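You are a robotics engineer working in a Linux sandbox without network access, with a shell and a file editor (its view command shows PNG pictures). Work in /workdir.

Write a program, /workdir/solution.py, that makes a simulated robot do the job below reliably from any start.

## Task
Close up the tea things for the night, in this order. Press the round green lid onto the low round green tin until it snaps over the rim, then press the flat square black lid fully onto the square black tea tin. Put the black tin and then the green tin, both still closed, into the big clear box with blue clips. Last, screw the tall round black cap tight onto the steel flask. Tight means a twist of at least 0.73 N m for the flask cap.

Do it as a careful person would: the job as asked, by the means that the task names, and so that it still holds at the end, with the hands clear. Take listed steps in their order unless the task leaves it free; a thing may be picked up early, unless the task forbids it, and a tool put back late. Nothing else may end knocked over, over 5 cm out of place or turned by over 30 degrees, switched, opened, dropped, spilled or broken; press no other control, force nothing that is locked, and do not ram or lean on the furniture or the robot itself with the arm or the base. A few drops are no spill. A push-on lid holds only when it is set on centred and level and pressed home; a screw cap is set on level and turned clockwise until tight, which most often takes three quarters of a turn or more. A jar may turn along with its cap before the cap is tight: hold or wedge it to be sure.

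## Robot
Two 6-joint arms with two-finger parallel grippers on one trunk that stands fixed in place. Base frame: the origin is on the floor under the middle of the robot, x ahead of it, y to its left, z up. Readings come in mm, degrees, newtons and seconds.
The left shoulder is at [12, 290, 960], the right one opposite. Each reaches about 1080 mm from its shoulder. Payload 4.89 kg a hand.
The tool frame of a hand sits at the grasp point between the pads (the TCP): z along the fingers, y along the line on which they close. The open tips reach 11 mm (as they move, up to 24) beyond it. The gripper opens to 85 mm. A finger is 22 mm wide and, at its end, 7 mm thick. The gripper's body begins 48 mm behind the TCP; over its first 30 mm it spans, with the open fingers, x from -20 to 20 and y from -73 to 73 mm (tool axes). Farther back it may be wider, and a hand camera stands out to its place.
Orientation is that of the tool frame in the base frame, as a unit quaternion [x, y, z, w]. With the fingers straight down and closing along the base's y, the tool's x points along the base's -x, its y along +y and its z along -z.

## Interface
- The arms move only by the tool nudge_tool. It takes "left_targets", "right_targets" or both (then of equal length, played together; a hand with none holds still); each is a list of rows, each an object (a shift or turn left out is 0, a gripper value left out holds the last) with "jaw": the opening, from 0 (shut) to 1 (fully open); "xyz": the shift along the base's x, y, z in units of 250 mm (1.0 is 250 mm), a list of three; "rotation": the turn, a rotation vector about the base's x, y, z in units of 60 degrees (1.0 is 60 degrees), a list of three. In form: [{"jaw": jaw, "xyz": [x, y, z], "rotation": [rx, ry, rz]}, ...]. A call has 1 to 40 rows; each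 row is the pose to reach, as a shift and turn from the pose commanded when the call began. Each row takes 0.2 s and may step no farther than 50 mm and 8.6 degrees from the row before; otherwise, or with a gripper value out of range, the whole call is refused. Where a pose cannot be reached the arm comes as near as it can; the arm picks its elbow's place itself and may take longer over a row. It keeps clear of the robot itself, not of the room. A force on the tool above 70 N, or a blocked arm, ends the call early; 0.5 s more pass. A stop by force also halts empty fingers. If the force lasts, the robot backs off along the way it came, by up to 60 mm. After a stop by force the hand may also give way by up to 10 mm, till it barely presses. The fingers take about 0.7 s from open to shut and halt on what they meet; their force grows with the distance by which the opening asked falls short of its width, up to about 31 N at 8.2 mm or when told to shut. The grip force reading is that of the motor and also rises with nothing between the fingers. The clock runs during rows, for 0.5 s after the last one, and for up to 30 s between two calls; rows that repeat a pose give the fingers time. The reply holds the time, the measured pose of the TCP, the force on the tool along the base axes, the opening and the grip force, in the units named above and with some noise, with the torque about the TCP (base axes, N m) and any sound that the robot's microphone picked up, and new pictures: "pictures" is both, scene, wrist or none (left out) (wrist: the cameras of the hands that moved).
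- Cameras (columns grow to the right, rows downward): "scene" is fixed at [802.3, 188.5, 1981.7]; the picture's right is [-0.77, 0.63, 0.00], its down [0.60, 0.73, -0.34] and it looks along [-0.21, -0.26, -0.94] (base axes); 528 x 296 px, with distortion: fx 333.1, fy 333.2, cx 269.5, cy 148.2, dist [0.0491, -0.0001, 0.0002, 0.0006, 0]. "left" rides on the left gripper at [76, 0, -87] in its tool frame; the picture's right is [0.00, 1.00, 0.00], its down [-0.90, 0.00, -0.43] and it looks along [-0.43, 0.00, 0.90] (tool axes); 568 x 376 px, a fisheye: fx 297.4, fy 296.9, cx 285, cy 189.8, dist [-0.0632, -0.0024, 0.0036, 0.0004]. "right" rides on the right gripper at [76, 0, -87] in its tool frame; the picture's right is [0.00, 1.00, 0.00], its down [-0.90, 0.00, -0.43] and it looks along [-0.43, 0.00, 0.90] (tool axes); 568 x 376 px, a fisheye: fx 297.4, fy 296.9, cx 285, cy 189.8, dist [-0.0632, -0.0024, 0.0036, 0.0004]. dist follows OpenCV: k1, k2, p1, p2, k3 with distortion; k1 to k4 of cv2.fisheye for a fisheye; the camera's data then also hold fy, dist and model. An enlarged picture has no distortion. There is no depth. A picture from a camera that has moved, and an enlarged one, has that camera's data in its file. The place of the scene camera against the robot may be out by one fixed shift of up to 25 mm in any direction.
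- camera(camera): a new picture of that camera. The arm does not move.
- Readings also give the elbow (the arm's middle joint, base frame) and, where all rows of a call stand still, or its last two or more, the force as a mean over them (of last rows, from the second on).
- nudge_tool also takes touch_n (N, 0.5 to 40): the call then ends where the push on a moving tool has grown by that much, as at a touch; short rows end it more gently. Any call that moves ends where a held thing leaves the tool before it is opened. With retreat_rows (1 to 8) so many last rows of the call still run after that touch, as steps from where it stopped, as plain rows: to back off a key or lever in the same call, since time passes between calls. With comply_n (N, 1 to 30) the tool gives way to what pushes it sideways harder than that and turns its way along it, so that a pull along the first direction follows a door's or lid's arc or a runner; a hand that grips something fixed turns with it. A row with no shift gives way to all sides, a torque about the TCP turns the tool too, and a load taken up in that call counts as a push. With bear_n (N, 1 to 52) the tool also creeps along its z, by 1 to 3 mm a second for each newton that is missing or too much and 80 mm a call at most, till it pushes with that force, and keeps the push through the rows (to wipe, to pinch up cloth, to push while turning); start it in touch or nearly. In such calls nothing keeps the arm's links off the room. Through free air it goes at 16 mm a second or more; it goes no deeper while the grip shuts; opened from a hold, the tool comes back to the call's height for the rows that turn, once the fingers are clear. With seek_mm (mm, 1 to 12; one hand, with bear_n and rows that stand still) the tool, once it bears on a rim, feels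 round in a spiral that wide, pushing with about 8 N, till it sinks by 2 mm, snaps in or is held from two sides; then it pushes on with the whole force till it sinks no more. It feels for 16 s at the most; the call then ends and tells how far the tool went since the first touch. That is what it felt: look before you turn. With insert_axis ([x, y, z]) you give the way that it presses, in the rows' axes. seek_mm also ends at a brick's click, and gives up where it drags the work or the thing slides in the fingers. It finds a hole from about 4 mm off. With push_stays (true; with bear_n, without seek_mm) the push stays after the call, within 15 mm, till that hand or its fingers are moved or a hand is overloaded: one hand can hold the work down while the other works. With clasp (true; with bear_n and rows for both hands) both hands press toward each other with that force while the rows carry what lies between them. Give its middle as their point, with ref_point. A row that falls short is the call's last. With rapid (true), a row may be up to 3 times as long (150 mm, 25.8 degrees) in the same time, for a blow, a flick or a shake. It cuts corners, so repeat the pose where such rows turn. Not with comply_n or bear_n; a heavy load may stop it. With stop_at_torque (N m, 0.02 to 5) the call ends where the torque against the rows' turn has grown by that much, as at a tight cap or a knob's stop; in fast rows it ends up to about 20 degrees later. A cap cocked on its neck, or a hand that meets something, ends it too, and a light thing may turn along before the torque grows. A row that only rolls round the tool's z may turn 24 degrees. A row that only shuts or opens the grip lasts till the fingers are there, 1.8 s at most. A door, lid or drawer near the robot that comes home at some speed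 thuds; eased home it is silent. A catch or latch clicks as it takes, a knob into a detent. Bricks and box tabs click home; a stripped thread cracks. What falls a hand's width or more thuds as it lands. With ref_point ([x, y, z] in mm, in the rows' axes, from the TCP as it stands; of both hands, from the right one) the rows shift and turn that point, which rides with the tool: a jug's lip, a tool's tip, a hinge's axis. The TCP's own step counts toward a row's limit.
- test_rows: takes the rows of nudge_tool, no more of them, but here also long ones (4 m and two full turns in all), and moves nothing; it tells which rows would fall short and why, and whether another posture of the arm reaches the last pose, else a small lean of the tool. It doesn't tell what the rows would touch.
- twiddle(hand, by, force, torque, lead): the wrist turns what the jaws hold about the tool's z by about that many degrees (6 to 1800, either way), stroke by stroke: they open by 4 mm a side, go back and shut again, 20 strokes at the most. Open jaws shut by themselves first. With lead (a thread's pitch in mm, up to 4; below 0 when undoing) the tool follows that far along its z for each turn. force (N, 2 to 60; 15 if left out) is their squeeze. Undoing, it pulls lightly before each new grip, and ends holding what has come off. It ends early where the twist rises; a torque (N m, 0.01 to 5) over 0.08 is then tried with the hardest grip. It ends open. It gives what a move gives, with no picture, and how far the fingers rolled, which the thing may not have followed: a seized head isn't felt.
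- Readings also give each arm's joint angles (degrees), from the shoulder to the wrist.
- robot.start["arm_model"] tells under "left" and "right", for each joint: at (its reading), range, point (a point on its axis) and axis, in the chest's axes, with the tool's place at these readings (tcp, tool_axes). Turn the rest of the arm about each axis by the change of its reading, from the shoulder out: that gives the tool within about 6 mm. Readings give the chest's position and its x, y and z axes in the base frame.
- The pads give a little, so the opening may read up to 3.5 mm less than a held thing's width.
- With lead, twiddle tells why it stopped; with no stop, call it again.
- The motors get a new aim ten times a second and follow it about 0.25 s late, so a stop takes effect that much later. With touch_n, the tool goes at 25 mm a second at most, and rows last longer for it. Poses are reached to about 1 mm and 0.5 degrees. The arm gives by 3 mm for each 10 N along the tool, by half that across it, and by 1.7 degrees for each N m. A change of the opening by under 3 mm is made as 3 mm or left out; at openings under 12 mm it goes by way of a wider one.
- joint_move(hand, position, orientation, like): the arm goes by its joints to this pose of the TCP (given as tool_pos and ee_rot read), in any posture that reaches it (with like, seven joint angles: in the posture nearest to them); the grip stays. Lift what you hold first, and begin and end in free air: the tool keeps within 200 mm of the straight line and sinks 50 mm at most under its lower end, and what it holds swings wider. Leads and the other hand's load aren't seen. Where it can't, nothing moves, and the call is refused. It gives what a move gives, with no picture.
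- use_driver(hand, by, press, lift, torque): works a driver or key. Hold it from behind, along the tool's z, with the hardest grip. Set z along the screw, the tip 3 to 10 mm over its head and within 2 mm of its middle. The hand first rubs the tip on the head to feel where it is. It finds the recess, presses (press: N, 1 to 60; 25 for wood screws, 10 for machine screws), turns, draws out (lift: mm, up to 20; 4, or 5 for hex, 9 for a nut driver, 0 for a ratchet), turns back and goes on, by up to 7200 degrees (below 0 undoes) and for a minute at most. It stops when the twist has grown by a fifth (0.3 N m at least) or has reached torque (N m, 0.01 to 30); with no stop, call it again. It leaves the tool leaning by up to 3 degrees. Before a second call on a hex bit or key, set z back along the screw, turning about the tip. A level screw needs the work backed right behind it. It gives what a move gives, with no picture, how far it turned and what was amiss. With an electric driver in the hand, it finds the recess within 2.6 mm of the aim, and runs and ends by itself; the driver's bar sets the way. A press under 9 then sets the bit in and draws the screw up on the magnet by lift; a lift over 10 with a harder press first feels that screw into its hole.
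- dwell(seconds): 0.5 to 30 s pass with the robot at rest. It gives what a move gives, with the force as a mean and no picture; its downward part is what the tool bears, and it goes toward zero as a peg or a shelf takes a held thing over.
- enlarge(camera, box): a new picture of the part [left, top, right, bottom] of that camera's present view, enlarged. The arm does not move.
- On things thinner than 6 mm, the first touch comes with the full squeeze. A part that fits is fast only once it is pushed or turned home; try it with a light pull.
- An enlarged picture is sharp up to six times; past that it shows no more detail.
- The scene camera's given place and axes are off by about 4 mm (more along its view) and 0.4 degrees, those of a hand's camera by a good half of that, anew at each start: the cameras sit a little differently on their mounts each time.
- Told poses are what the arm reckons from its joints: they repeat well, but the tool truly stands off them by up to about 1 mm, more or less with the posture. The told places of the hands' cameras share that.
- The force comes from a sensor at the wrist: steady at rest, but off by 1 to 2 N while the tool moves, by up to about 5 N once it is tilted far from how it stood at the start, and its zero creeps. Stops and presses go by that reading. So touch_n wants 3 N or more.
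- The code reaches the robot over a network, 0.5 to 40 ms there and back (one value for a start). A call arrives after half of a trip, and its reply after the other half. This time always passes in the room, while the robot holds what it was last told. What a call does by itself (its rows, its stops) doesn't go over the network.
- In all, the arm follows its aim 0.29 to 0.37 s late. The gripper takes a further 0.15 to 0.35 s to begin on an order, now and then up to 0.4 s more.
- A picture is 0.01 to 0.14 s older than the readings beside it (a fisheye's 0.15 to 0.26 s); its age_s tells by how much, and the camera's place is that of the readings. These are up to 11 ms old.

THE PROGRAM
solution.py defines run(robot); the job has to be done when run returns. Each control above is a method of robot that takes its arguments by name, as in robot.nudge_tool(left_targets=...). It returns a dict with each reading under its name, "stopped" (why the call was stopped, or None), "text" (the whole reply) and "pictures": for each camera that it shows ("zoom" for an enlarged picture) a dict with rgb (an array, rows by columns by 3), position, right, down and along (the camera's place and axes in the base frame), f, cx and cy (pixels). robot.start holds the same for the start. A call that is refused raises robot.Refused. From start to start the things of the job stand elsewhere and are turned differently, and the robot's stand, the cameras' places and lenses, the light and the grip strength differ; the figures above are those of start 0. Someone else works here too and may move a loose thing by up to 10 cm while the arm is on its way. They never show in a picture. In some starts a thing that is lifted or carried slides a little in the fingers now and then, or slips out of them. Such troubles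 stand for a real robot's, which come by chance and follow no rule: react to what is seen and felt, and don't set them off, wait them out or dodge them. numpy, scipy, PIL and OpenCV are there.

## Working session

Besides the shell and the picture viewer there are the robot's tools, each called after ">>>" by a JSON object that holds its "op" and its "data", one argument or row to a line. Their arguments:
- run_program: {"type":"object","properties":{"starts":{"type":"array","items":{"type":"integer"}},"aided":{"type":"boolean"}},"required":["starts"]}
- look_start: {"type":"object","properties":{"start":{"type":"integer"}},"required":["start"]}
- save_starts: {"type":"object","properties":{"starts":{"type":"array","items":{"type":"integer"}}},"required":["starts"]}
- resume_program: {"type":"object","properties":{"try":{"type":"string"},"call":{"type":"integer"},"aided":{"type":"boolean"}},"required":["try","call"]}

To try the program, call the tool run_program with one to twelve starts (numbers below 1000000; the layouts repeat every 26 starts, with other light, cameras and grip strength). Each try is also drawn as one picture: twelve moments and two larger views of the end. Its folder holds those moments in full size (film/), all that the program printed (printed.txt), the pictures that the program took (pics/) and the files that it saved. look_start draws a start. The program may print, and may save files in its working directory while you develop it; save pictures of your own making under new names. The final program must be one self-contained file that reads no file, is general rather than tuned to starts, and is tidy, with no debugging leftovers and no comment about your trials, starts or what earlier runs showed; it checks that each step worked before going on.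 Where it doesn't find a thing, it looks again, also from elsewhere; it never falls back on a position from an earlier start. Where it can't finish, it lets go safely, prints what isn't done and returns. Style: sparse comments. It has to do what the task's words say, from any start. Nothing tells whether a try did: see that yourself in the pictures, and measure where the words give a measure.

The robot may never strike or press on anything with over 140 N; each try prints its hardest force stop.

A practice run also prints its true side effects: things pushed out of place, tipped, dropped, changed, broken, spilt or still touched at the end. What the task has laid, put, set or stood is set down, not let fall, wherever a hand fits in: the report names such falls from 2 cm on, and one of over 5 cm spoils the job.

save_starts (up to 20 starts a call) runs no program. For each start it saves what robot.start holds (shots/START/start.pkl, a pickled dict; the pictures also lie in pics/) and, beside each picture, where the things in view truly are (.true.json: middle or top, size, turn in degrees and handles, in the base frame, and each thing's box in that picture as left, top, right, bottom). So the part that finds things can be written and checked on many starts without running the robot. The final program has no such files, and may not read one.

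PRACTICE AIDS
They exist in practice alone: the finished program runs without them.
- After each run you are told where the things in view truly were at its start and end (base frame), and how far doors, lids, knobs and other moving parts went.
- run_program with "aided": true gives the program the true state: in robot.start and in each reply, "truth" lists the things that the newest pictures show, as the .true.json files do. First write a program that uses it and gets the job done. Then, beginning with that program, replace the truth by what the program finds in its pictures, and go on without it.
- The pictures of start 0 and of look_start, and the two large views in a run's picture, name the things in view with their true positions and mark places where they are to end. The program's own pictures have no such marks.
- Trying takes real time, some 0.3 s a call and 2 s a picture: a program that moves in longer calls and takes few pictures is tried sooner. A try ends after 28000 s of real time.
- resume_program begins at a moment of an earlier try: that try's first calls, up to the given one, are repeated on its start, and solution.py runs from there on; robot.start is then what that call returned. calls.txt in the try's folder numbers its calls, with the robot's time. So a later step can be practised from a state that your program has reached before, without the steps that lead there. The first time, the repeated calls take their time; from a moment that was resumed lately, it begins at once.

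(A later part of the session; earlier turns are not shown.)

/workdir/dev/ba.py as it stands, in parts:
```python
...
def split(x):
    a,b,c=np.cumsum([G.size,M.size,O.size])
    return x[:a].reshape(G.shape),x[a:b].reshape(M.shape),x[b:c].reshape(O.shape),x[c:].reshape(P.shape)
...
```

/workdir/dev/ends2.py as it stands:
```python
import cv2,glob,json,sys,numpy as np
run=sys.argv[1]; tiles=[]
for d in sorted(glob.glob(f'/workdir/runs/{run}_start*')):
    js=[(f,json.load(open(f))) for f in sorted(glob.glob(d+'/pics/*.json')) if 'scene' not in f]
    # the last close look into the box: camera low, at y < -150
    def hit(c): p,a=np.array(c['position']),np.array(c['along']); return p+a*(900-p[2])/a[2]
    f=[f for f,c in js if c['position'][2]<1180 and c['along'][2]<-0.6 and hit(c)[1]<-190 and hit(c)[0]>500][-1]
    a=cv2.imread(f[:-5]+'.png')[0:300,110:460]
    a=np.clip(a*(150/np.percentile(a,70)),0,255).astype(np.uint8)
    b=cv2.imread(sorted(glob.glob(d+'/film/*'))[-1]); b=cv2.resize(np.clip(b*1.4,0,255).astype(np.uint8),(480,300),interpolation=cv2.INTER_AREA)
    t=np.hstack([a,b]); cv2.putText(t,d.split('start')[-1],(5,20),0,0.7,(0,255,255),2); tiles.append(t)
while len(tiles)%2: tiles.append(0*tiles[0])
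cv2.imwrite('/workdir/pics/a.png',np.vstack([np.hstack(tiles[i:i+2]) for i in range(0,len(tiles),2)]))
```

View /workdir/pics/a.png

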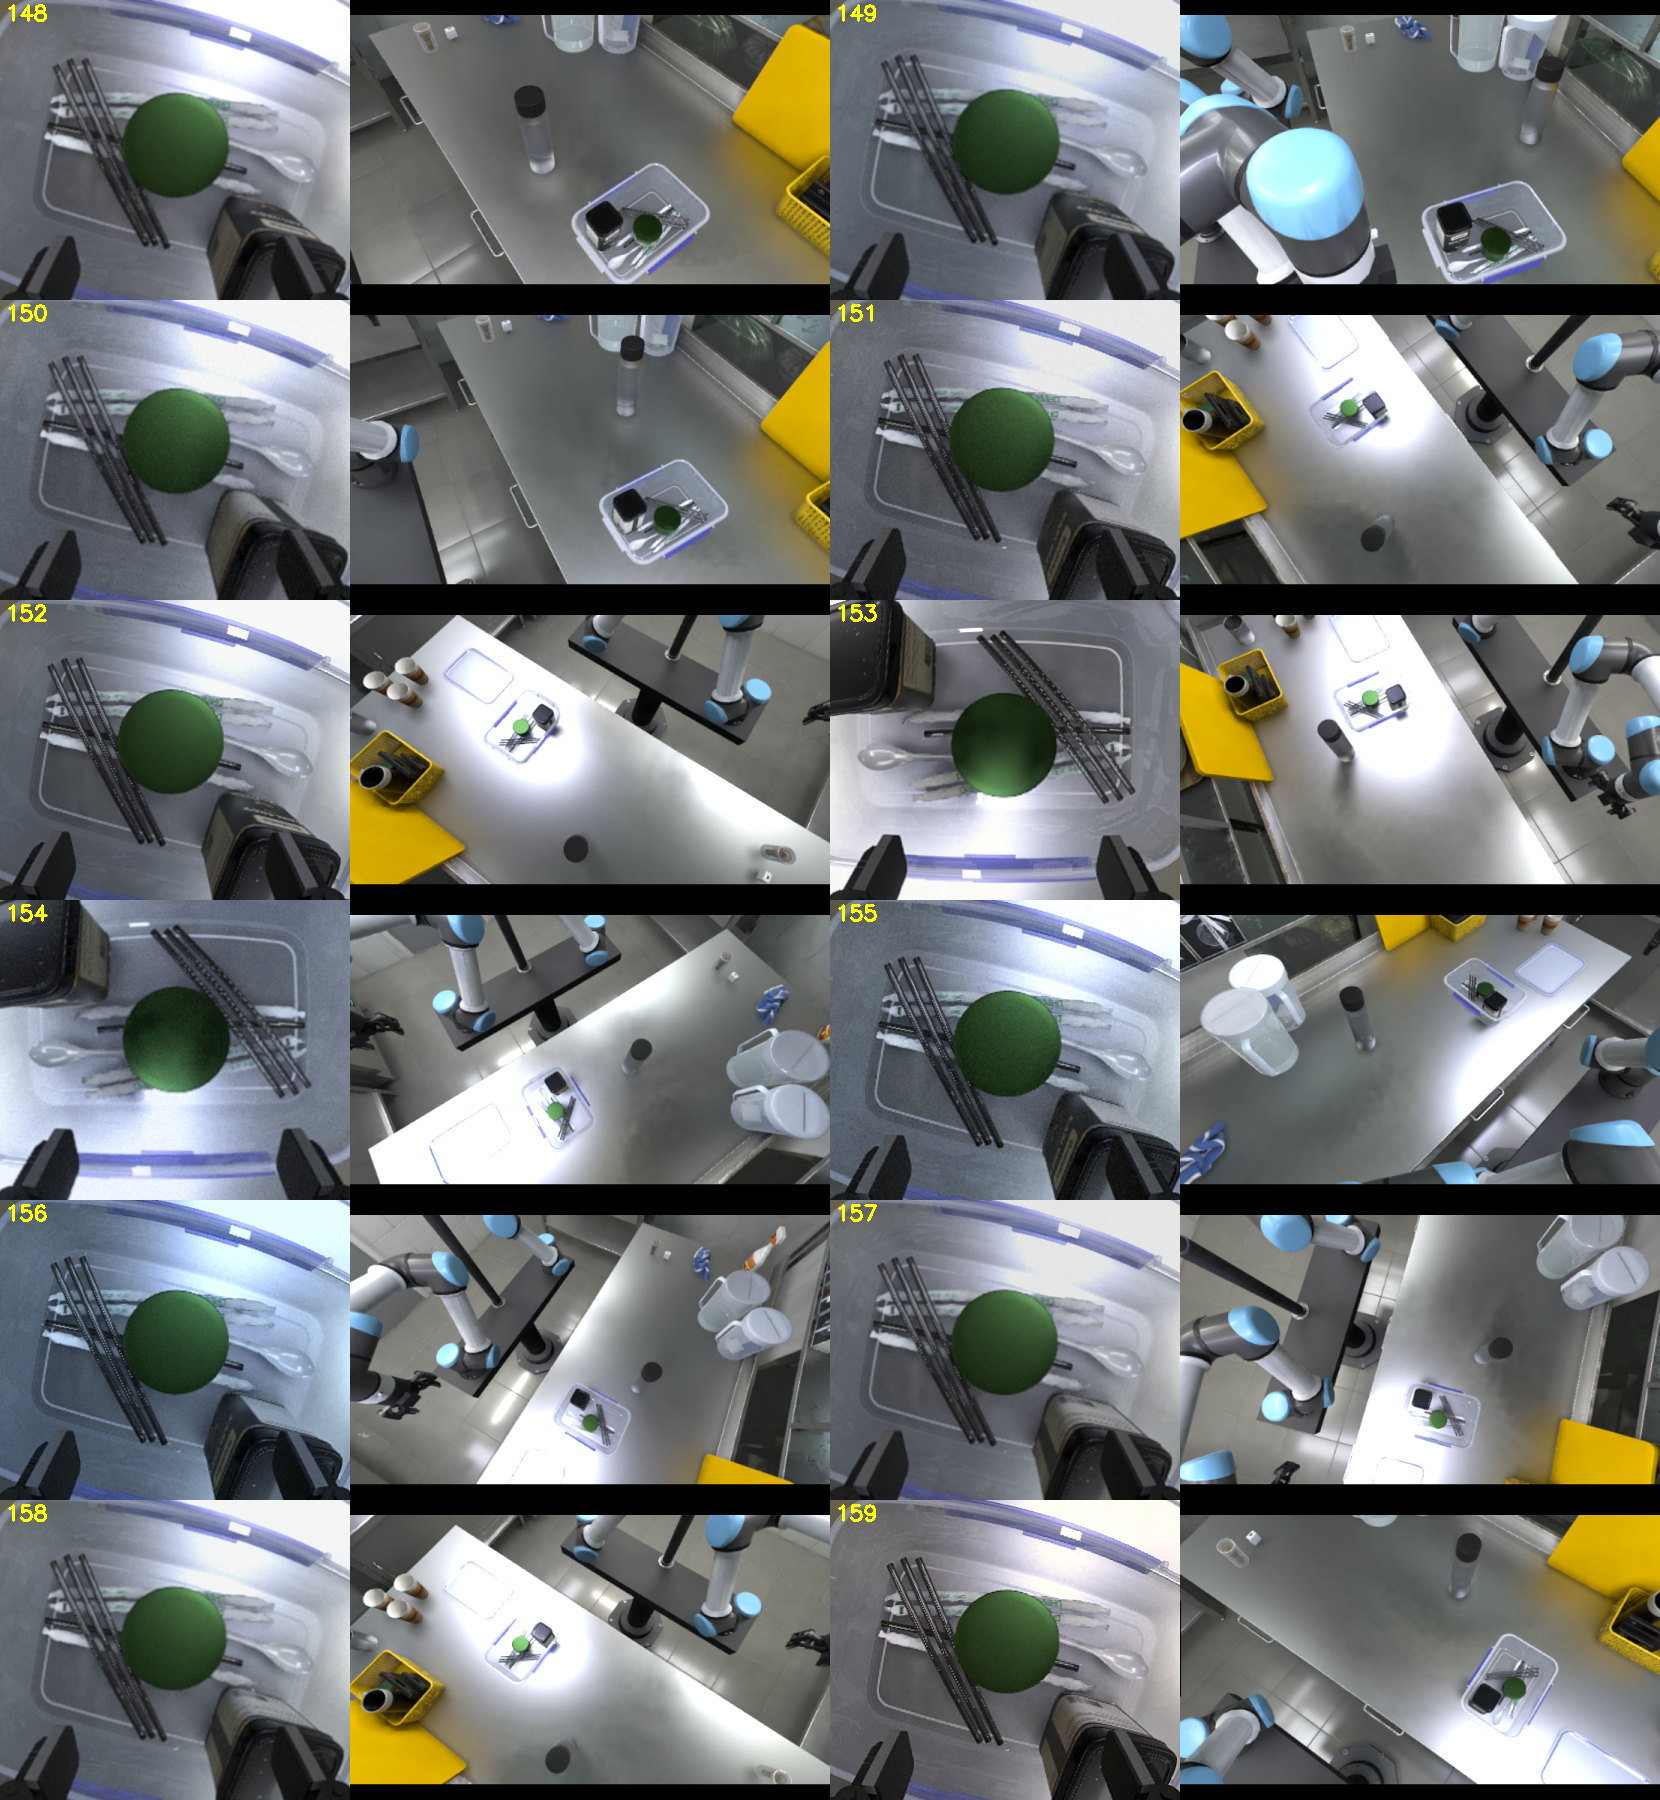

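>>> {"op": "run_program", "data": {
  "starts": [160,161,162,163,164,165,166,167,168,169,170,171]
}}

```text
start 160: the program ran to its end; ended at 521 s after 265 calls; force stops 0; side effects: none; picture: runs/043_start160/film.png
truly, at the start (base frame, mm): matcha tin middle [568.0, 69.0, 872.0], turned 169.0 degrees; tea tin middle [785.0, 203.0, 906.0], turned 172.0 degrees; clip box middle [596.0, -300.0, 900.0], turned -90.0 degrees; steel flask middle [916.0, -68.0, 990.0], turned 98.0 degrees; left box clip middle [600.0, -187.0, 922.0], turned to 196.7 degrees (shut 0.0, open 198.0); lid middle [450.0, 320.0, 859.0], turned -90.0 degrees; matcha tin lid middle [400.0, 10.0, 856.0], turned -90.0 degrees; right box clip middle [600.0, -414.0, 922.0], turned to 196.7 degrees (shut 0.0, open 198.0); china spoon middle [528.0, -336.0, 859.0], turned 178.0 degrees; flask cap middle [550.0, -70.0, 873.0], turned -90.0 degrees
truly, at the end (base frame, mm): matcha tin middle [608.0, -324.0, 883.0], turned 64.0 degrees; tea tin middle [510.0, -257.0, 910.0], turned 90.0 degrees; clip box middle [596.0, -300.0, 900.0], turned -90.0 degrees; steel flask middle [918.0, -69.0, 990.0], turned 98.0 degrees
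truly, parts that move: left box clip turns from 0 (shut) to 198 (open) degrees: 196.7 at the start, 196.7 to 196.7 on the way, 196.7 at the end; right box clip turns from 0 (shut) to 198 (open) degrees: 196.7 at the start, 196.7 to 196.7 on the way, 196.7 at the end; middle bench drawer slides from 0 (shut) to 340 (open) mm: 0 at the start, 0 to 0 on the way, 0 at the end
Done.

start 161: the program ran to its end; ended at 566 s after 286 calls; force stops 0; side effects: none; picture: runs/043_start161/film.png
truly, at the start (base frame, mm): matcha tin middle [608.0, 137.0, 872.0], turned -92.0 degrees; tea tin middle [603.0, -2.0, 906.0], turned 57.0 degrees; clip box middle [646.0, -350.0, 900.0], turned -90.0 degrees; steel flask middle [982.0, -71.0, 990.0], turned 55.0 degrees; matcha tin lid middle [450.0, -40.0, 856.0], turned -90.0 degrees; lid middle [500.0, 270.0, 859.0], turned -90.0 degrees
truly, at the end (base frame, mm): matcha tin middle [653.0, -373.0, 883.0], turned -17.0 degrees; tea tin middle [561.0, -305.0, 910.0], turned 90.0 degrees; clip box middle [646.0, -350.0, 900.0], turned -90.0 degrees; steel flask middle [983.0, -72.0, 990.0], turned 52.0 degrees
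truly, parts that move: left box clip turns from 0 (shut) to 198 (open) degrees: 196.7 at the start, 196.7 to 196.7 on the way, 196.7 at the end; right box clip turns from 0 (shut) to 198 (open) degrees: 196.7 at the start, 196.7 to 196.7 on the way, 196.7 at the end
Done.

start 162: the program ran to its end; ended at 900 s after 408 calls; force stops 0; side effects: flask/cap on the floor; picture: runs/043_start162/film.png
truly, at the start (base frame, mm): matcha tin middle [504.0, 119.0, 872.0], turned -180.0 degrees; tea tin middle [770.0, 270.0, 906.0], turned 170.0 degrees; clip box middle [796.0, -300.0, 900.0], turned -90.0 degrees; steel flask middle [898.0, 214.0, 990.0], turned 10.0 degrees
truly, at the end (base frame, mm): matcha tin middle [807.0, -325.0, 883.0], turned -120.0 degrees; tea tin middle [715.0, -253.0, 910.0], turned 90.0 degrees; clip box middle [796.0, -300.0, 900.0], turned -90.0 degrees; steel flask middle [898.0, 214.0, 990.0], turned 10.0 degrees
truly, parts that move: left box clip turns from 0 (shut) to 198 (open) degrees: 196.7 at the start, 196.7 to 196.7 on the way, 196.7 at the end; right box clip turns from 0 (shut) to 198 (open) degrees: 196.7 at the start, 196.7 to 196.7 on the way, 196.7 at the end; middle bench drawer slides from 0 (shut) to 340 (open) mm: 0 at the start, 0 to 0 on the way, 0 at the end; left bench drawer slides from 0 (shut) to 340 (open) mm: 0 at the start, 0 to 0 on the way, 0 at the end
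Trouble: the right arm was stopped in row 11 (right hand): the held thing left the tool; the commanded pose is now the measured one.
Trouble: the right arm fell short.
Trouble: the cap is nowhere to be seen.
Trouble: the cap is nowhere to be seen.
Trouble: the cap is nowhere to be seen.
Not done: screwing the cap onto the flask.

start 163: the program ran to its end; ended at 618 s after 307 calls; force stops 0; side effects: none; picture: runs/043_start163/film.png
truly, at the start (base frame, mm): matcha tin middle [644.0, 205.0, 872.0], turned -116.0 degrees; tea tin middle [777.0, 102.0, 906.0], turned -28.0 degrees; clip box middle [846.0, -250.0, 900.0], turned -90.0 degrees; steel flask middle [917.0, 88.0, 990.0], turned 60.0 degrees
truly, at the end (base frame, mm): matcha tin middle [854.0, -273.0, 883.0], turned -25.0 degrees; tea tin middle [762.0, -205.0, 910.0], turned 0.0 degrees; clip box middle [846.0, -250.0, 900.0], turned -90.0 degrees; steel flask middle [918.0, 88.0, 990.0], turned 56.0 degrees
truly, parts that move: left box clip turns from 0 (shut) to 198 (open) degrees: 196.7 at the start, 196.7 to 196.7 on the way, 196.7 at the end; right box clip turns from 0 (shut) to 198 (open) degrees: 196.7 at the start, 196.7 to 196.7 on the way, 196.7 at the end; middle bench drawer slides from 0 (shut) to 340 (open) mm: 0 at the start, 0 to 0 on the way, 0 at the end
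Done.

start 164: the program ran to its end; ended at 617 s after 288 calls; force stops 0; side effects: none; picture: runs/043_start164/film.png
truly, at the start (base frame, mm): matcha tin middle [837.0, 194.0, 872.0], turned 107.0 degrees; tea tin middle [944.0, 92.0, 906.0], turned -71.0 degrees; clip box middle [796.0, -350.0, 900.0], turned -90.0 degrees; steel flask middle [928.0, -121.0, 990.0], turned -121.0 degrees; matcha tin lid middle [600.0, -40.0, 856.0], turned -90.0 degrees
truly, at the end (base frame, mm): matcha tin middle [807.0, -374.0, 883.0], turned -74.0 degrees; tea tin middle [711.0, -303.0, 910.0], turned 1.0 degrees; clip box middle [796.0, -350.0, 900.0], turned -90.0 degrees; steel flask middle [929.0, -121.0, 990.0], turned -121.0 degrees
truly, parts that move: left box clip turns from 0 (shut) to 198 (open) degrees: 196.7 at the start, 196.7 to 196.7 on the way, 196.7 at the end; middle bench drawer slides from 0 (shut) to 340 (open) mm: 0 at the start, 0 to 0 on the way, 0 at the end; left bench drawer slides from 0 (shut) to 340 (open) mm: 0 at the start, 0 to 0 on the way, 0 at the end; right box clip turns from 0 (shut) to 198 (open) degrees: 196.7 at the start, 196.7 to 196.7 on the way, 196.7 at the end
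Done.

start 165: the program ran to its end; ended at 544 s after 273 calls; force stops 0; side effects: none; picture: runs/043_start165/film.png
truly, at the start (base frame, mm): matcha tin middle [590.0, 214.0, 872.0], turned 123.0 degrees; tea tin middle [857.0, 186.0, 906.0], turned -143.0 degrees; clip box middle [596.0, -300.0, 900.0], turned -90.0 degrees; steel flask middle [885.0, 27.0, 990.0], turned -24.0 degrees; left box clip middle [600.0, -187.0, 922.0], turned to 196.7 degrees (shut 0.0, open 198.0); flask cap middle [550.0, -70.0, 873.0], turned -90.0 degrees; matcha tin lid middle [400.0, 10.0, 856.0], turned -90.0 degrees; china spoon middle [528.0, -336.0, 859.0], turned 178.0 degrees; right box clip middle [600.0, -414.0, 922.0], turned to 196.7 degrees (shut 0.0, open 198.0); paper-wrapped straw middle [622.0, -299.0, 857.0], turned 0.0 degrees
truly, at the end (base frame, mm): matcha tin middle [602.0, -325.0, 883.0], turned -177.0 degrees; tea tin middle [512.0, -254.0, 910.0], turned -90.0 degrees; clip box middle [596.0, -300.0, 900.0], turned -90.0 degrees; steel flask middle [886.0, 27.0, 990.0], turned -29.0 degrees
truly, parts that move: left box clip turns from 0 (shut) to 198 (open) degrees: 196.7 at the start, 196.7 to 196.7 on the way, 196.7 at the end; right box clip turns from 0 (shut) to 198 (open) degrees: 196.7 at the start, 196.7 to 196.7 on the way, 196.7 at the end; middle bench drawer slides from 0 (shut) to 340 (open) mm: 0 at the start, 0 to 0 on the way, 0 at the end
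Done.

start 166: the program ran to its end; ended at 547 s after 274 calls; force stops 0; side effects: none; picture: runs/043_start166/film.png
truly, at the start (base frame, mm): matcha tin middle [574.0, 307.0, 872.0], turned 0.0 degrees; tea tin middle [603.0, 217.0, 906.0], turned 6.0 degrees; clip box middle [596.0, -300.0, 900.0], turned -90.0 degrees; steel flask middle [935.0, 11.0, 990.0], turned 47.0 degrees
truly, at the end (base frame, mm): matcha tin middle [607.0, -324.0, 883.0], turned 60.0 degrees; tea tin middle [511.0, -255.0, 910.0], turned 90.0 degrees; clip box middle [596.0, -300.0, 900.0], turned -90.0 degrees; steel flask middle [933.0, 12.0, 990.0], turned 51.0 degrees; whisk tube lid middle [450.0, 850.0, 949.0], turned -90.0 degrees
truly, parts that move: left box clip turns from 0 (shut) to 198 (open) degrees: 196.7 at the start, 196.7 to 196.7 on the way, 196.7 at the end; right box clip turns from 0 (shut) to 198 (open) degrees: 196.7 at the start, 196.7 to 196.7 on the way, 196.7 at the end
Done.

start 167: the program ran to its end; ended at 554 s after 280 calls; force stops 0; side effects: none; picture: runs/043_start167/film.png
truly, at the start (base frame, mm): matcha tin middle [505.0, 297.0, 872.0], turned -8.0 degrees; tea tin middle [881.0, 481.0, 906.0], turned 44.0 degrees; clip box middle [796.0, -250.0, 900.0], turned -90.0 degrees; steel flask middle [873.0, 194.0, 990.0], turned -42.0 degrees; matcha tin lid middle [600.0, 60.0, 856.0], turned -90.0 degrees
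truly, at the end (base frame, mm): matcha tin middle [808.0, -273.0, 883.0], turned 52.0 degrees; tea tin middle [712.0, -206.0, 910.0], turned -91.0 degrees; clip box middle [796.0, -250.0, 900.0], turned -90.0 degrees; steel flask middle [873.0, 194.0, 990.0], turned -46.0 degrees
truly, parts that move: left box clip turns from 0 (shut) to 198 (open) degrees: 196.7 at the start, 196.7 to 196.7 on the way, 196.7 at the end; right box clip turns from 0 (shut) to 198 (open) degrees: 196.7 at the start, 196.7 to 196.7 on the way, 196.7 at the end; middle bench drawer slides from 0 (shut) to 340 (open) mm: 0 at the start, 0 to 0 on the way, 0 at the end; left bench drawer slides from 0 (shut) to 340 (open) mm: 0 at the start, 0 to 0 on the way, 0 at the end
Done.

start 168: the program ran to its end; ended at 563 s after 272 calls; force stops 0; side effects: none; picture: runs/043_start168/film.png
truly, at the start (base frame, mm): matcha tin middle [491.0, 392.0, 872.0], turned 97.0 degrees; tea tin middle [861.0, 323.0, 906.0], turned 145.0 degrees; clip box middle [746.0, -200.0, 900.0], turned -90.0 degrees; steel flask middle [710.0, 145.0, 990.0], turned -98.0 degrees
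truly, at the end (base frame, mm): matcha tin middle [756.0, -224.0, 883.0], turned 82.0 degrees; tea tin middle [659.0, -156.0, 910.0], turned 90.0 degrees; clip box middle [746.0, -200.0, 900.0], turned -90.0 degrees; steel flask middle [710.0, 145.0, 990.0], turned -97.0 degrees
truly, parts that move: right box clip turns from 0 (shut) to 198 (open) degrees: 196.7 at the start, 196.7 to 196.7 on the way, 196.7 at the end; left box clip turns from 0 (shut) to 198 (open) degrees: 196.7 at the start, 196.7 to 196.7 on the way, 196.7 at the end; middle bench drawer slides from 0 (shut) to 340 (open) mm: 0 at the start, 0 to 0 on the way, 0 at the end; left bench drawer slides from 0 (shut) to 340 (open) mm: 0 at the start, 0 to 0 on the way, 0 at the end
Trouble: the left arm was stopped in row 9 (left hand): the held thing left the tool; the commanded pose is now the measured one.
Done.

start 169: the program ran to its end; ended at 610 s after 286 calls; force stops 0; side effects: none; picture: runs/043_start169/film.png
truly, at the start (base frame, mm): matcha tin middle [494.0, 424.0, 872.0], turned -113.0 degrees; tea tin middle [811.0, 297.0, 906.0], turned -73.0 degrees; clip box middle [746.0, -250.0, 900.0], turned -90.0 degrees; steel flask middle [743.0, 185.0, 990.0], turned 64.0 degrees; matcha tin lid middle [550.0, 60.0, 856.0], turned -90.0 degrees
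truly, at the end (base frame, mm): matcha tin middle [758.0, -274.0, 883.0], turned 82.0 degrees; tea tin middle [661.0, -208.0, 910.0], turned 90.0 degrees; clip box middle [746.0, -250.0, 900.0], turned -90.0 degrees; steel flask middle [745.0, 184.0, 990.0], turned 67.0 degrees
truly, parts that move: left box clip turns from 0 (shut) to 198 (open) degrees: 196.7 at the start, 196.7 to 196.7 on the way, 196.7 at the end; right box clip turns from 0 (shut) to 198 (open) degrees: 196.7 at the start, 196.7 to 196.7 on the way, 196.7 at the end; middle bench drawer slides from 0 (shut) to 340 (open) mm: 0 at the start, 0 to 0 on the way, 0 at the end; left bench drawer slides from 0 (shut) to 340 (open) mm: 0 at the start, 0 to 0 on the way, 0 at the end
Trouble: the left hand has no room at the closed black tin.
Done.

start 170: the program ran to its end; ended at 468 s after 225 calls; force stops 0; side effects: none; picture: runs/043_start170/film.png
truly, at the start (base frame, mm): matcha tin middle [434.0, 247.0, 872.0], turned 174.0 degrees; tea tin middle [848.0, 342.0, 906.0], turned -10.0 degrees; clip box middle [696.0, -250.0, 900.0], turned -90.0 degrees; steel flask middle [643.0, 230.0, 990.0], turned -151.0 degrees
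truly, at the end (base frame, mm): matcha tin middle [703.0, -274.0, 883.0], turned -126.0 degrees; tea tin middle [614.0, -204.0, 910.0], turned -90.0 degrees; clip box middle [696.0, -250.0, 900.0], turned -90.0 degrees; steel flask middle [643.0, 230.0, 990.0], turned -151.0 degrees
truly, parts that move: left box clip turns from 0 (shut) to 198 (open) degrees: 196.7 at the start, 196.7 to 196.7 on the way, 196.7 at the end; right box clip turns from 0 (shut) to 198 (open) degrees: 196.7 at the start, 196.7 to 196.7 on the way, 196.7 at the end; middle bench drawer slides from 0 (shut) to 340 (open) mm: 0 at the start, 0 to 0 on the way, 0 at the end; left bench drawer slides from 0 (shut) to 340 (open) mm: 0 at the start, 0 to 0 on the way, 0 at the end
Done.

start 171: the program ran to its end; ended at 532 s after 264 calls; force stops 0; side effects: none; picture: runs/043_start171/film.png
truly, at the start (base frame, mm): matcha tin middle [511.0, -132.0, 872.0], turned 4.0 degrees; tea tin middle [659.0, 338.0, 906.0], turned -6.0 degrees; clip box middle [646.0, -350.0, 900.0], turned -90.0 degrees; steel flask middle [979.0, 9.0, 990.0], turned 44.0 degrees; lid middle [500.0, 270.0, 859.0], turned -90.0 degrees; matcha tin lid middle [450.0, -40.0, 856.0], turned -90.0 degrees
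truly, at the end (base frame, mm): matcha tin middle [653.0, -374.0, 883.0], turned 79.0 degrees; tea tin middle [561.0, -305.0, 910.0], turned -90.0 degrees; clip box middle [646.0, -350.0, 900.0], turned -90.0 degrees; steel flask middle [978.0, 9.0, 990.0], turned 44.0 degrees; whisk tube lid middle [500.0, 800.0, 949.0], turned -90.0 degrees
truly, parts that move: left box clip turns from 0 (shut) to 198 (open) degrees: 196.7 at the start, 196.7 to 196.7 on the way, 196.7 at the end; right box clip turns from 0 (shut) to 198 (open) degrees: 196.7 at the start, 196.7 to 196.7 on the way, 196.7 at the end
Done.
```

View /workdir/runs/043_start162/film.png

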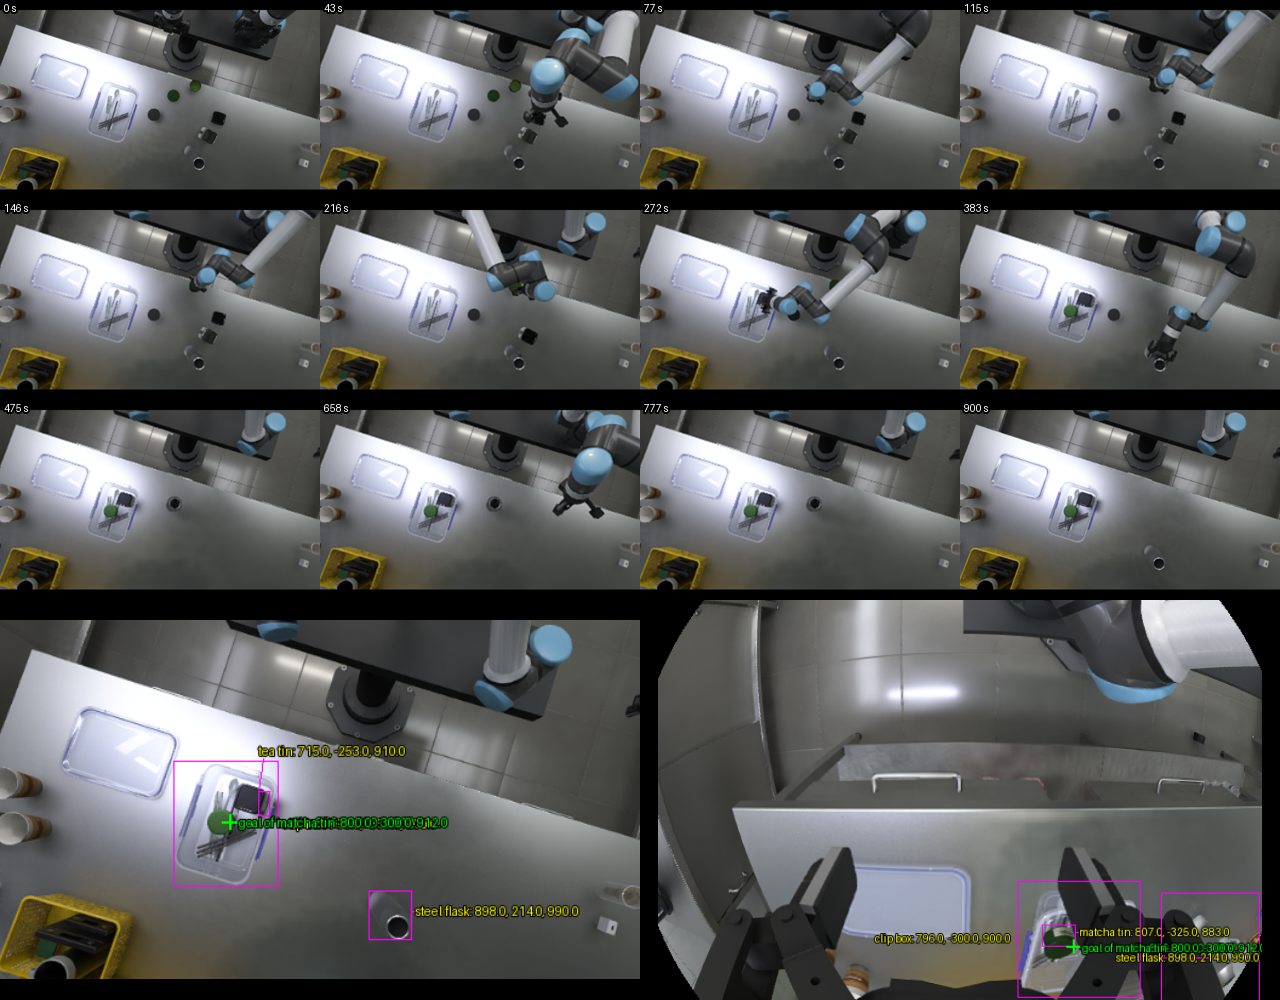

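```bash
cd /workdir; cat runs/043_start162/printed.txt; grep -n camera runs/043_start162/calls.txt | awk '{printf "%s(%s) ", $1, $2}' | sed 's/[0-9]*://g'; echo; python - <<'EOF'
import glob,json
for f in sorted(glob.glob('/workdir/runs/043_start162/pics/*.json'))[-60:-22]:
    c=json.load(open(f)); print(f.split('/')[-1][:-5],c['position'],end=' | ')
EOF
```

```text
Trouble: the right arm was stopped in row 11 (right hand): the held thing left the tool; the commanded pose is now the measured one.
Trouble: the right arm fell short.
Trouble: the cap is nowhere to be seen.
Trouble: the cap is nowhere to be seen.
Trouble: the cap is nowhere to be seen.
Not done: screwing the cap onto the flask.
4(11.5) 6(14.2) 9(23.6) 13(33.9) 15(36.6) 18(46.7) 21(58.6) 23(62.8) 25(67.3) 27(71.5) 29(75.1) 37(87.3) 39(89.5) 46(99.4) 52(106.6) 56(111.5) 63(119.6) 74(136.4) 82(152.4) 89(165.6) 91(169.5) 99(184.1) 108(207.2) 110(211.4) 112(215.9) 114(220.1) 116(225.3) 118(230.4) 121(240.6) 127(255.0) 129(258.3) 138(282.8) 140(285.9) 144(299.1) 154(318.0) 156(321.0) 167(341.1) 169(344.9) 172(357.3) 175(366.0) 222(438.7) 240(477.8) 242(480.5) 245(489.6) 249(499.9) 251(502.6) 254(510.7) 258(526.5) 260(529.9) 263(538.2) 267(547.7) 269(551.0) 272(559.2) 276(578.5) 278(581.2) 281(590.6) 285(600.8) 287(603.5) 290(612.5) 294(628.1) 296(631.5) 299(639.6) 303(649.1) 305(652.4) 308(660.6) 312(680.1) 314(682.8) 317(691.7) 321(702.0) 323(704.7) 326(712.8) 330(728.9) 332(732.2) 335(740.4) 339(750.0) 341(753.3) 344(761.5) 348(781.9) 350(784.6) 353(793.6) 357(803.9) 359(806.6) 362(814.9) 365(829.2) 367(833.4) 
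140_right [477.8, 157.4, 1061.7] | 142_right [798.6, -392.5, 1228.1] | 145_right [705.9, -298.7, 1228.6] | 148_left [688.4, 283.8, 1116.0] | 155_left [713.2, -142.2, 1125.1] | 158_left [713.3, -142.2, 1094.5] | 168_left [711.2, -275.1, 1229.7] | 170_left [691.9, -248.8, 1139.9] | 175_right [469.7, 84.8, 1061.5] | 186_right [827.4, -396.5, 1118.2] | 188_right [827.6, -396.1, 1088.6] | 200_right [822.5, -392.8, 1228.5] | 203_right [810.9, -340.9, 1121.5] | 206_left [890.2, 233.1, 1298.9] | 210_left [704.9, 237.9, 992.1] | 260_right [833.5, -69.2, 1044.8] | 280_right [354.6, -229.9, 1385.7] | 282_right [585.1, -209.6, 1363.6] | 285_right [802.5, -123.1, 1453.5] | 290_left [355.3, 229.8, 1386.9] | 292_left [584.8, 210.2, 1364.1] | 295_left [801.9, 122.7, 1453.9] | 300_right [491.6, -457.5, 1401.0] | 302_right [459.3, -20.3, 1384.6] | 305_right [739.9, -310.9, 1462.0] | 309_left [491.9, 457.7, 1401.8] | 311_left [459.2, 20.8, 1384.9] | 315_left [740.1, 310.9, 1462.8] | 319_right [354.6, -229.7, 1386.3] | 321_right [584.8, -209.8, 1363.2] | 325_right [802.0, -123.1, 1453.8] | 329_left [355.1, 230.3, 1387.0] | 331_left [585.2, 210.4, 1364.0] | 334_left [801.9, 123.7, 1454.6] | 339_right [492.3, -457.7, 1401.8] | 341_right [459.6, -20.0, 1384.4] | 344_right [739.9, -311.3, 1462.2] | 348_left [491.8, 457.5, 1401.9] | 
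```

```bash
cd /workdir && md5sum solution.py && rm -f pics/a.png && python dev/ends2.py 043 && ls -la pics/a.png && cat dev/sum.sh dev/tr.sh && ls runs 2>/dev/null | tail -3; ls | head -50
```

```text
d891b96aff16e8cfc87336b59c290c5a  solution.py
-rw-r--r-- 1 agent agent 3918547 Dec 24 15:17 pics/a.png
#!/bin/bash
# one-line digest of each run of a batch
for d in /workdir/runs/$1_*; do t=$d/trace.txt
echo "== $(basename $d): snaps $(grep -c snap $t); lower $(grep -E 'lower +-> ' $t | awk '{printf "%.1f ", $NF}'); press $(grep -E 'press +-> ' $t | awk '{printf "%.1f ", $NF}'); Mz $(awk '/tighten (right|left)/{on=1} /put_flask_back/{on=0} on' $t | grep -o "Mz[-0-9.]*" | tr -d 'Mz' | sort -g | tail -1)"
grep -E "carry_flask +-> False|grasp +-> False|lift +-> False|recognise.*-> None|left the tool|thud|crack|Trouble|Not done|SLID|MOVED" $t | sed 's/  */ /g' | cut -c1-150 | head -${N:-8}
done
#!/bin/bash
# usage: tr.sh run from to  (call numbers)
awk -v a=${2:-0} -v b=${3:-99999} '{n=$2; sub("#","",n); if ($2 !~ /^#/) {if (on) print; next}; on=(n+0>=a && n+0<=b); if (on) print}' /workdir/runs/$1*/trace.txt | sed 's/the force on the tool changed by as much as was asked/TOUCH/; s/ (left hand)//; s/ (right hand)//; s/  */ /g' | cut -c1-${W:-200}
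043_start169
043_start170
043_start171
__pycache__
build.sh
dev
devbuild.sh
pics
runs
shots
solution.py
src
src_v1
src_v2
src_v3
src_v4
src_v4_tins
src_v5
start0
tb.py
```

View /workdir/pics/a.png

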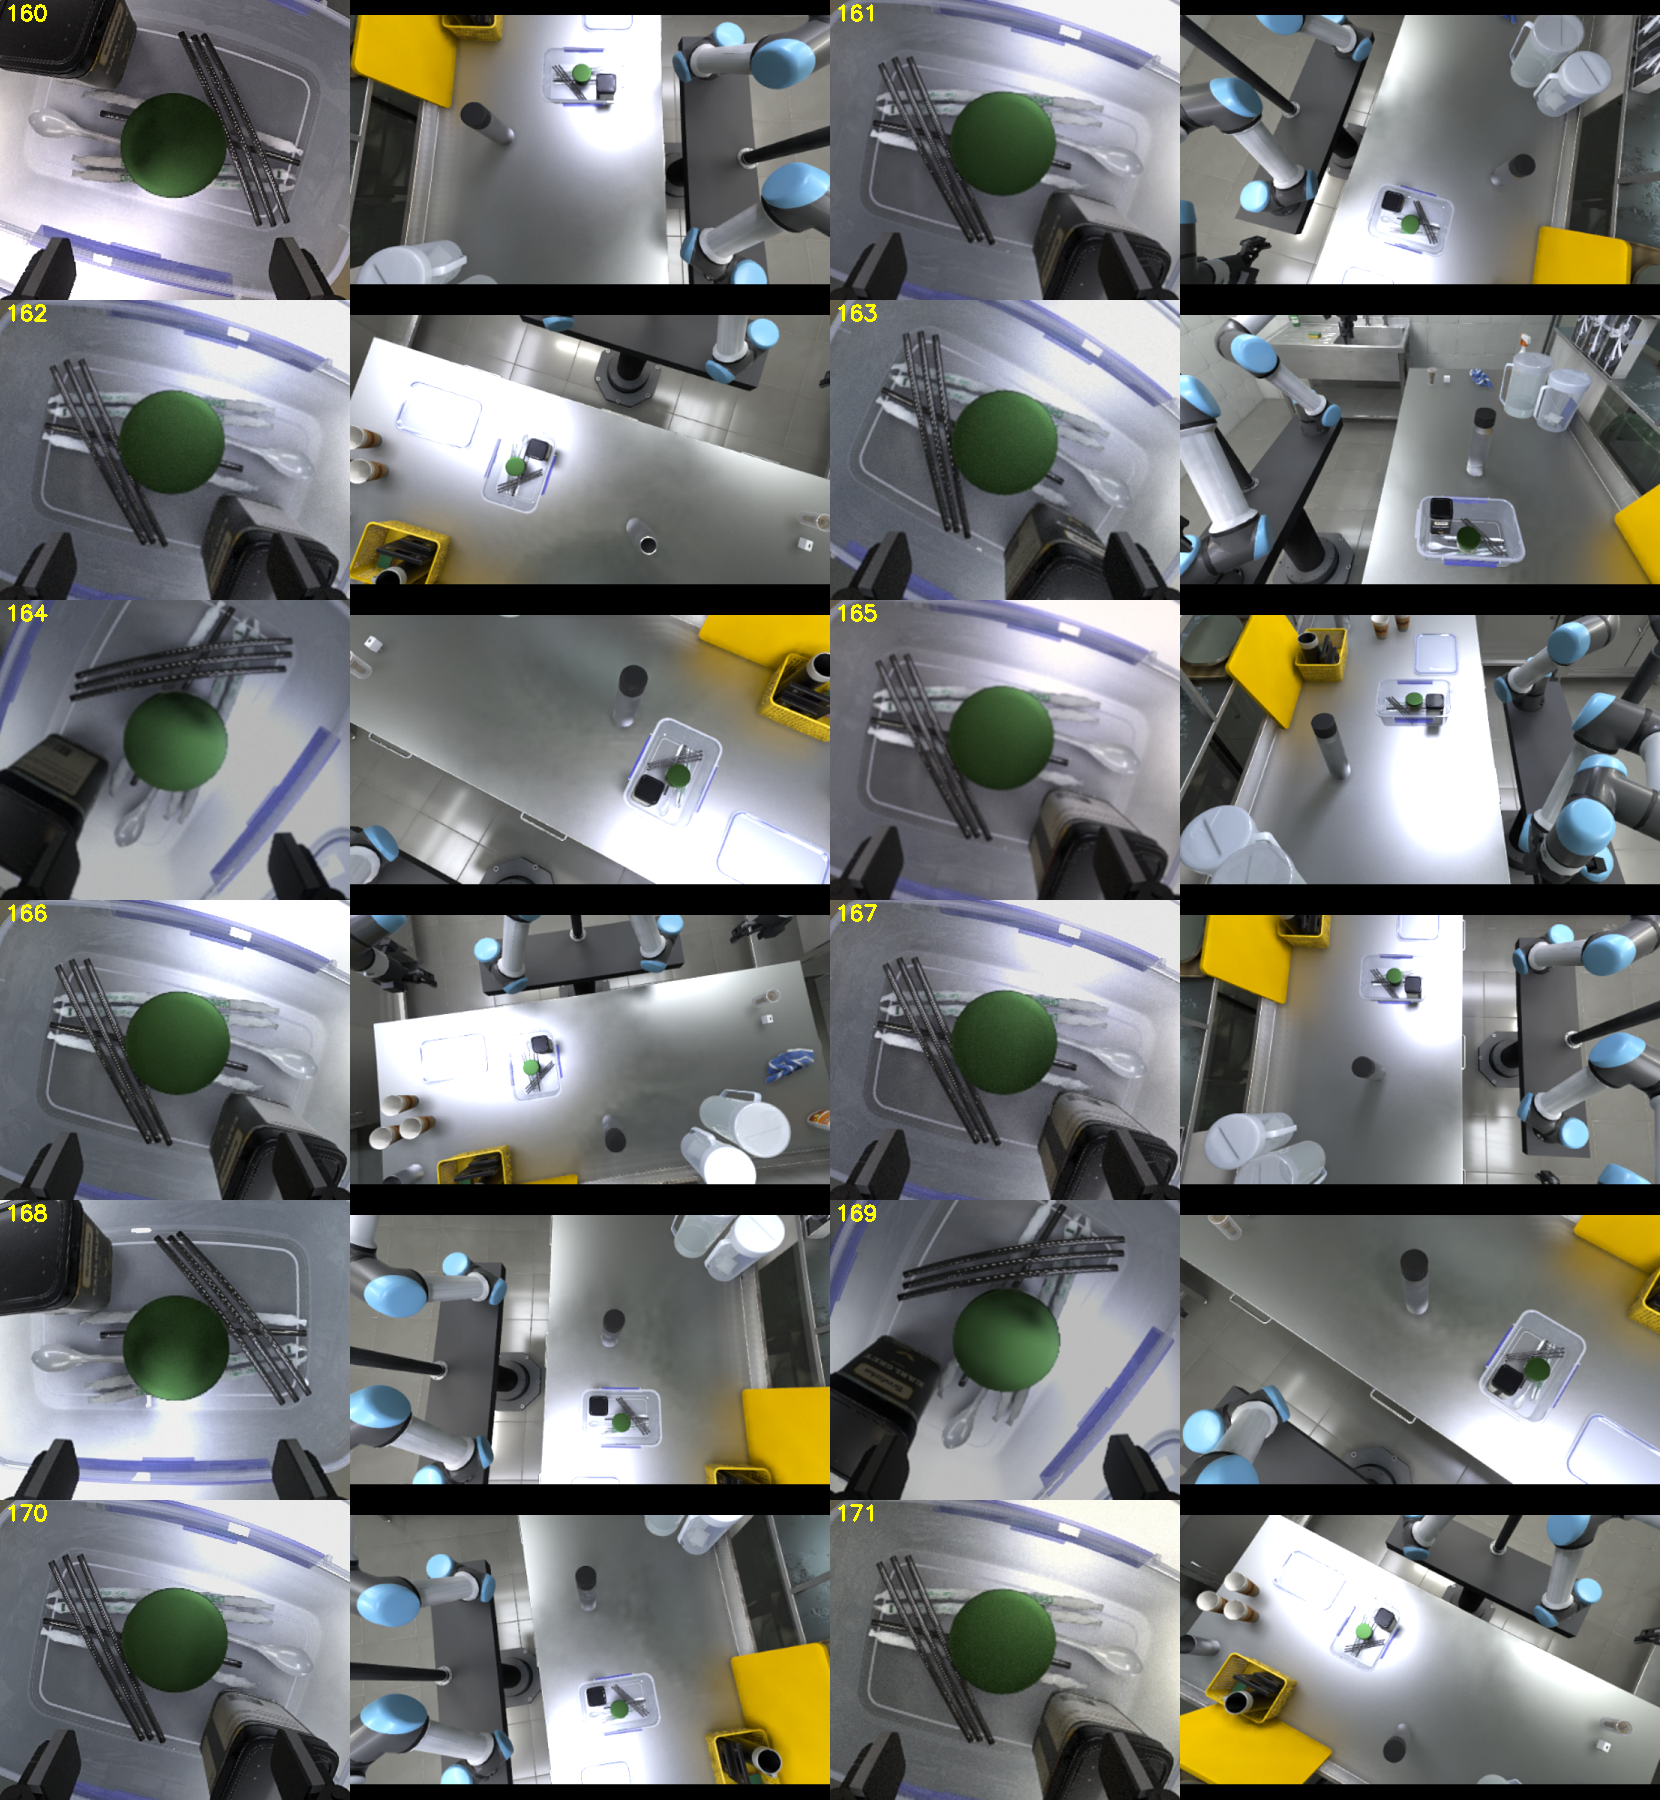

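```bash
cd /workdir && for s in 162 168 169; do d=$(ls -d runs/043_start$s 043_start$s 2>/dev/null | head -1); echo "== $d"; ls $d | head; cat $d/printed.txt; done; ls -d 04* runs/04* | tr '\n' ' '
```

```text
== runs/043_start162
calls.txt
film
film.png
pics
printed.txt
solution.py
Trouble: the right arm was stopped in row 11 (right hand): the held thing left the tool; the commanded pose is now the measured one.
Trouble: the right arm fell short.
Trouble: the cap is nowhere to be seen.
Trouble: the cap is nowhere to be seen.
Trouble: the cap is nowhere to be seen.
Not done: screwing the cap onto the flask.
== runs/043_start168
calls.txt
film
film.png
pics
printed.txt
solution.py
Trouble: the left arm was stopped in row 9 (left hand): the held thing left the tool; the commanded pose is now the measured one.
Done.
== runs/043_start169
calls.txt
film
film.png
pics
printed.txt
solution.py
Trouble: the left hand has no room at the closed black tin.
Done.
runs/040_start123 runs/041_start136 runs/041_start137 runs/041_start138 runs/041_start139 runs/041_start140 runs/041_start141 runs/041_start142 runs/041_start143 runs/041_start144 runs/041_start145 runs/041_start146 runs/041_start147 runs/042_start148 runs/042_start149 runs/042_start150 runs/042_start151 runs/042_start152 runs/042_start153 runs/042_start154 runs/042_start155 runs/042_start156 runs/042_start157 runs/042_start158 runs/042_start159 runs/043_start160 runs/043_start161 runs/043_start162 runs/043_start163 runs/043_start164 runs/043_start165 runs/043_start166 runs/043_start167 runs/043_start168 runs/043_start169 runs/043_start170 runs/043_start171 ls: cannot access '04*': No such file or directory
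```

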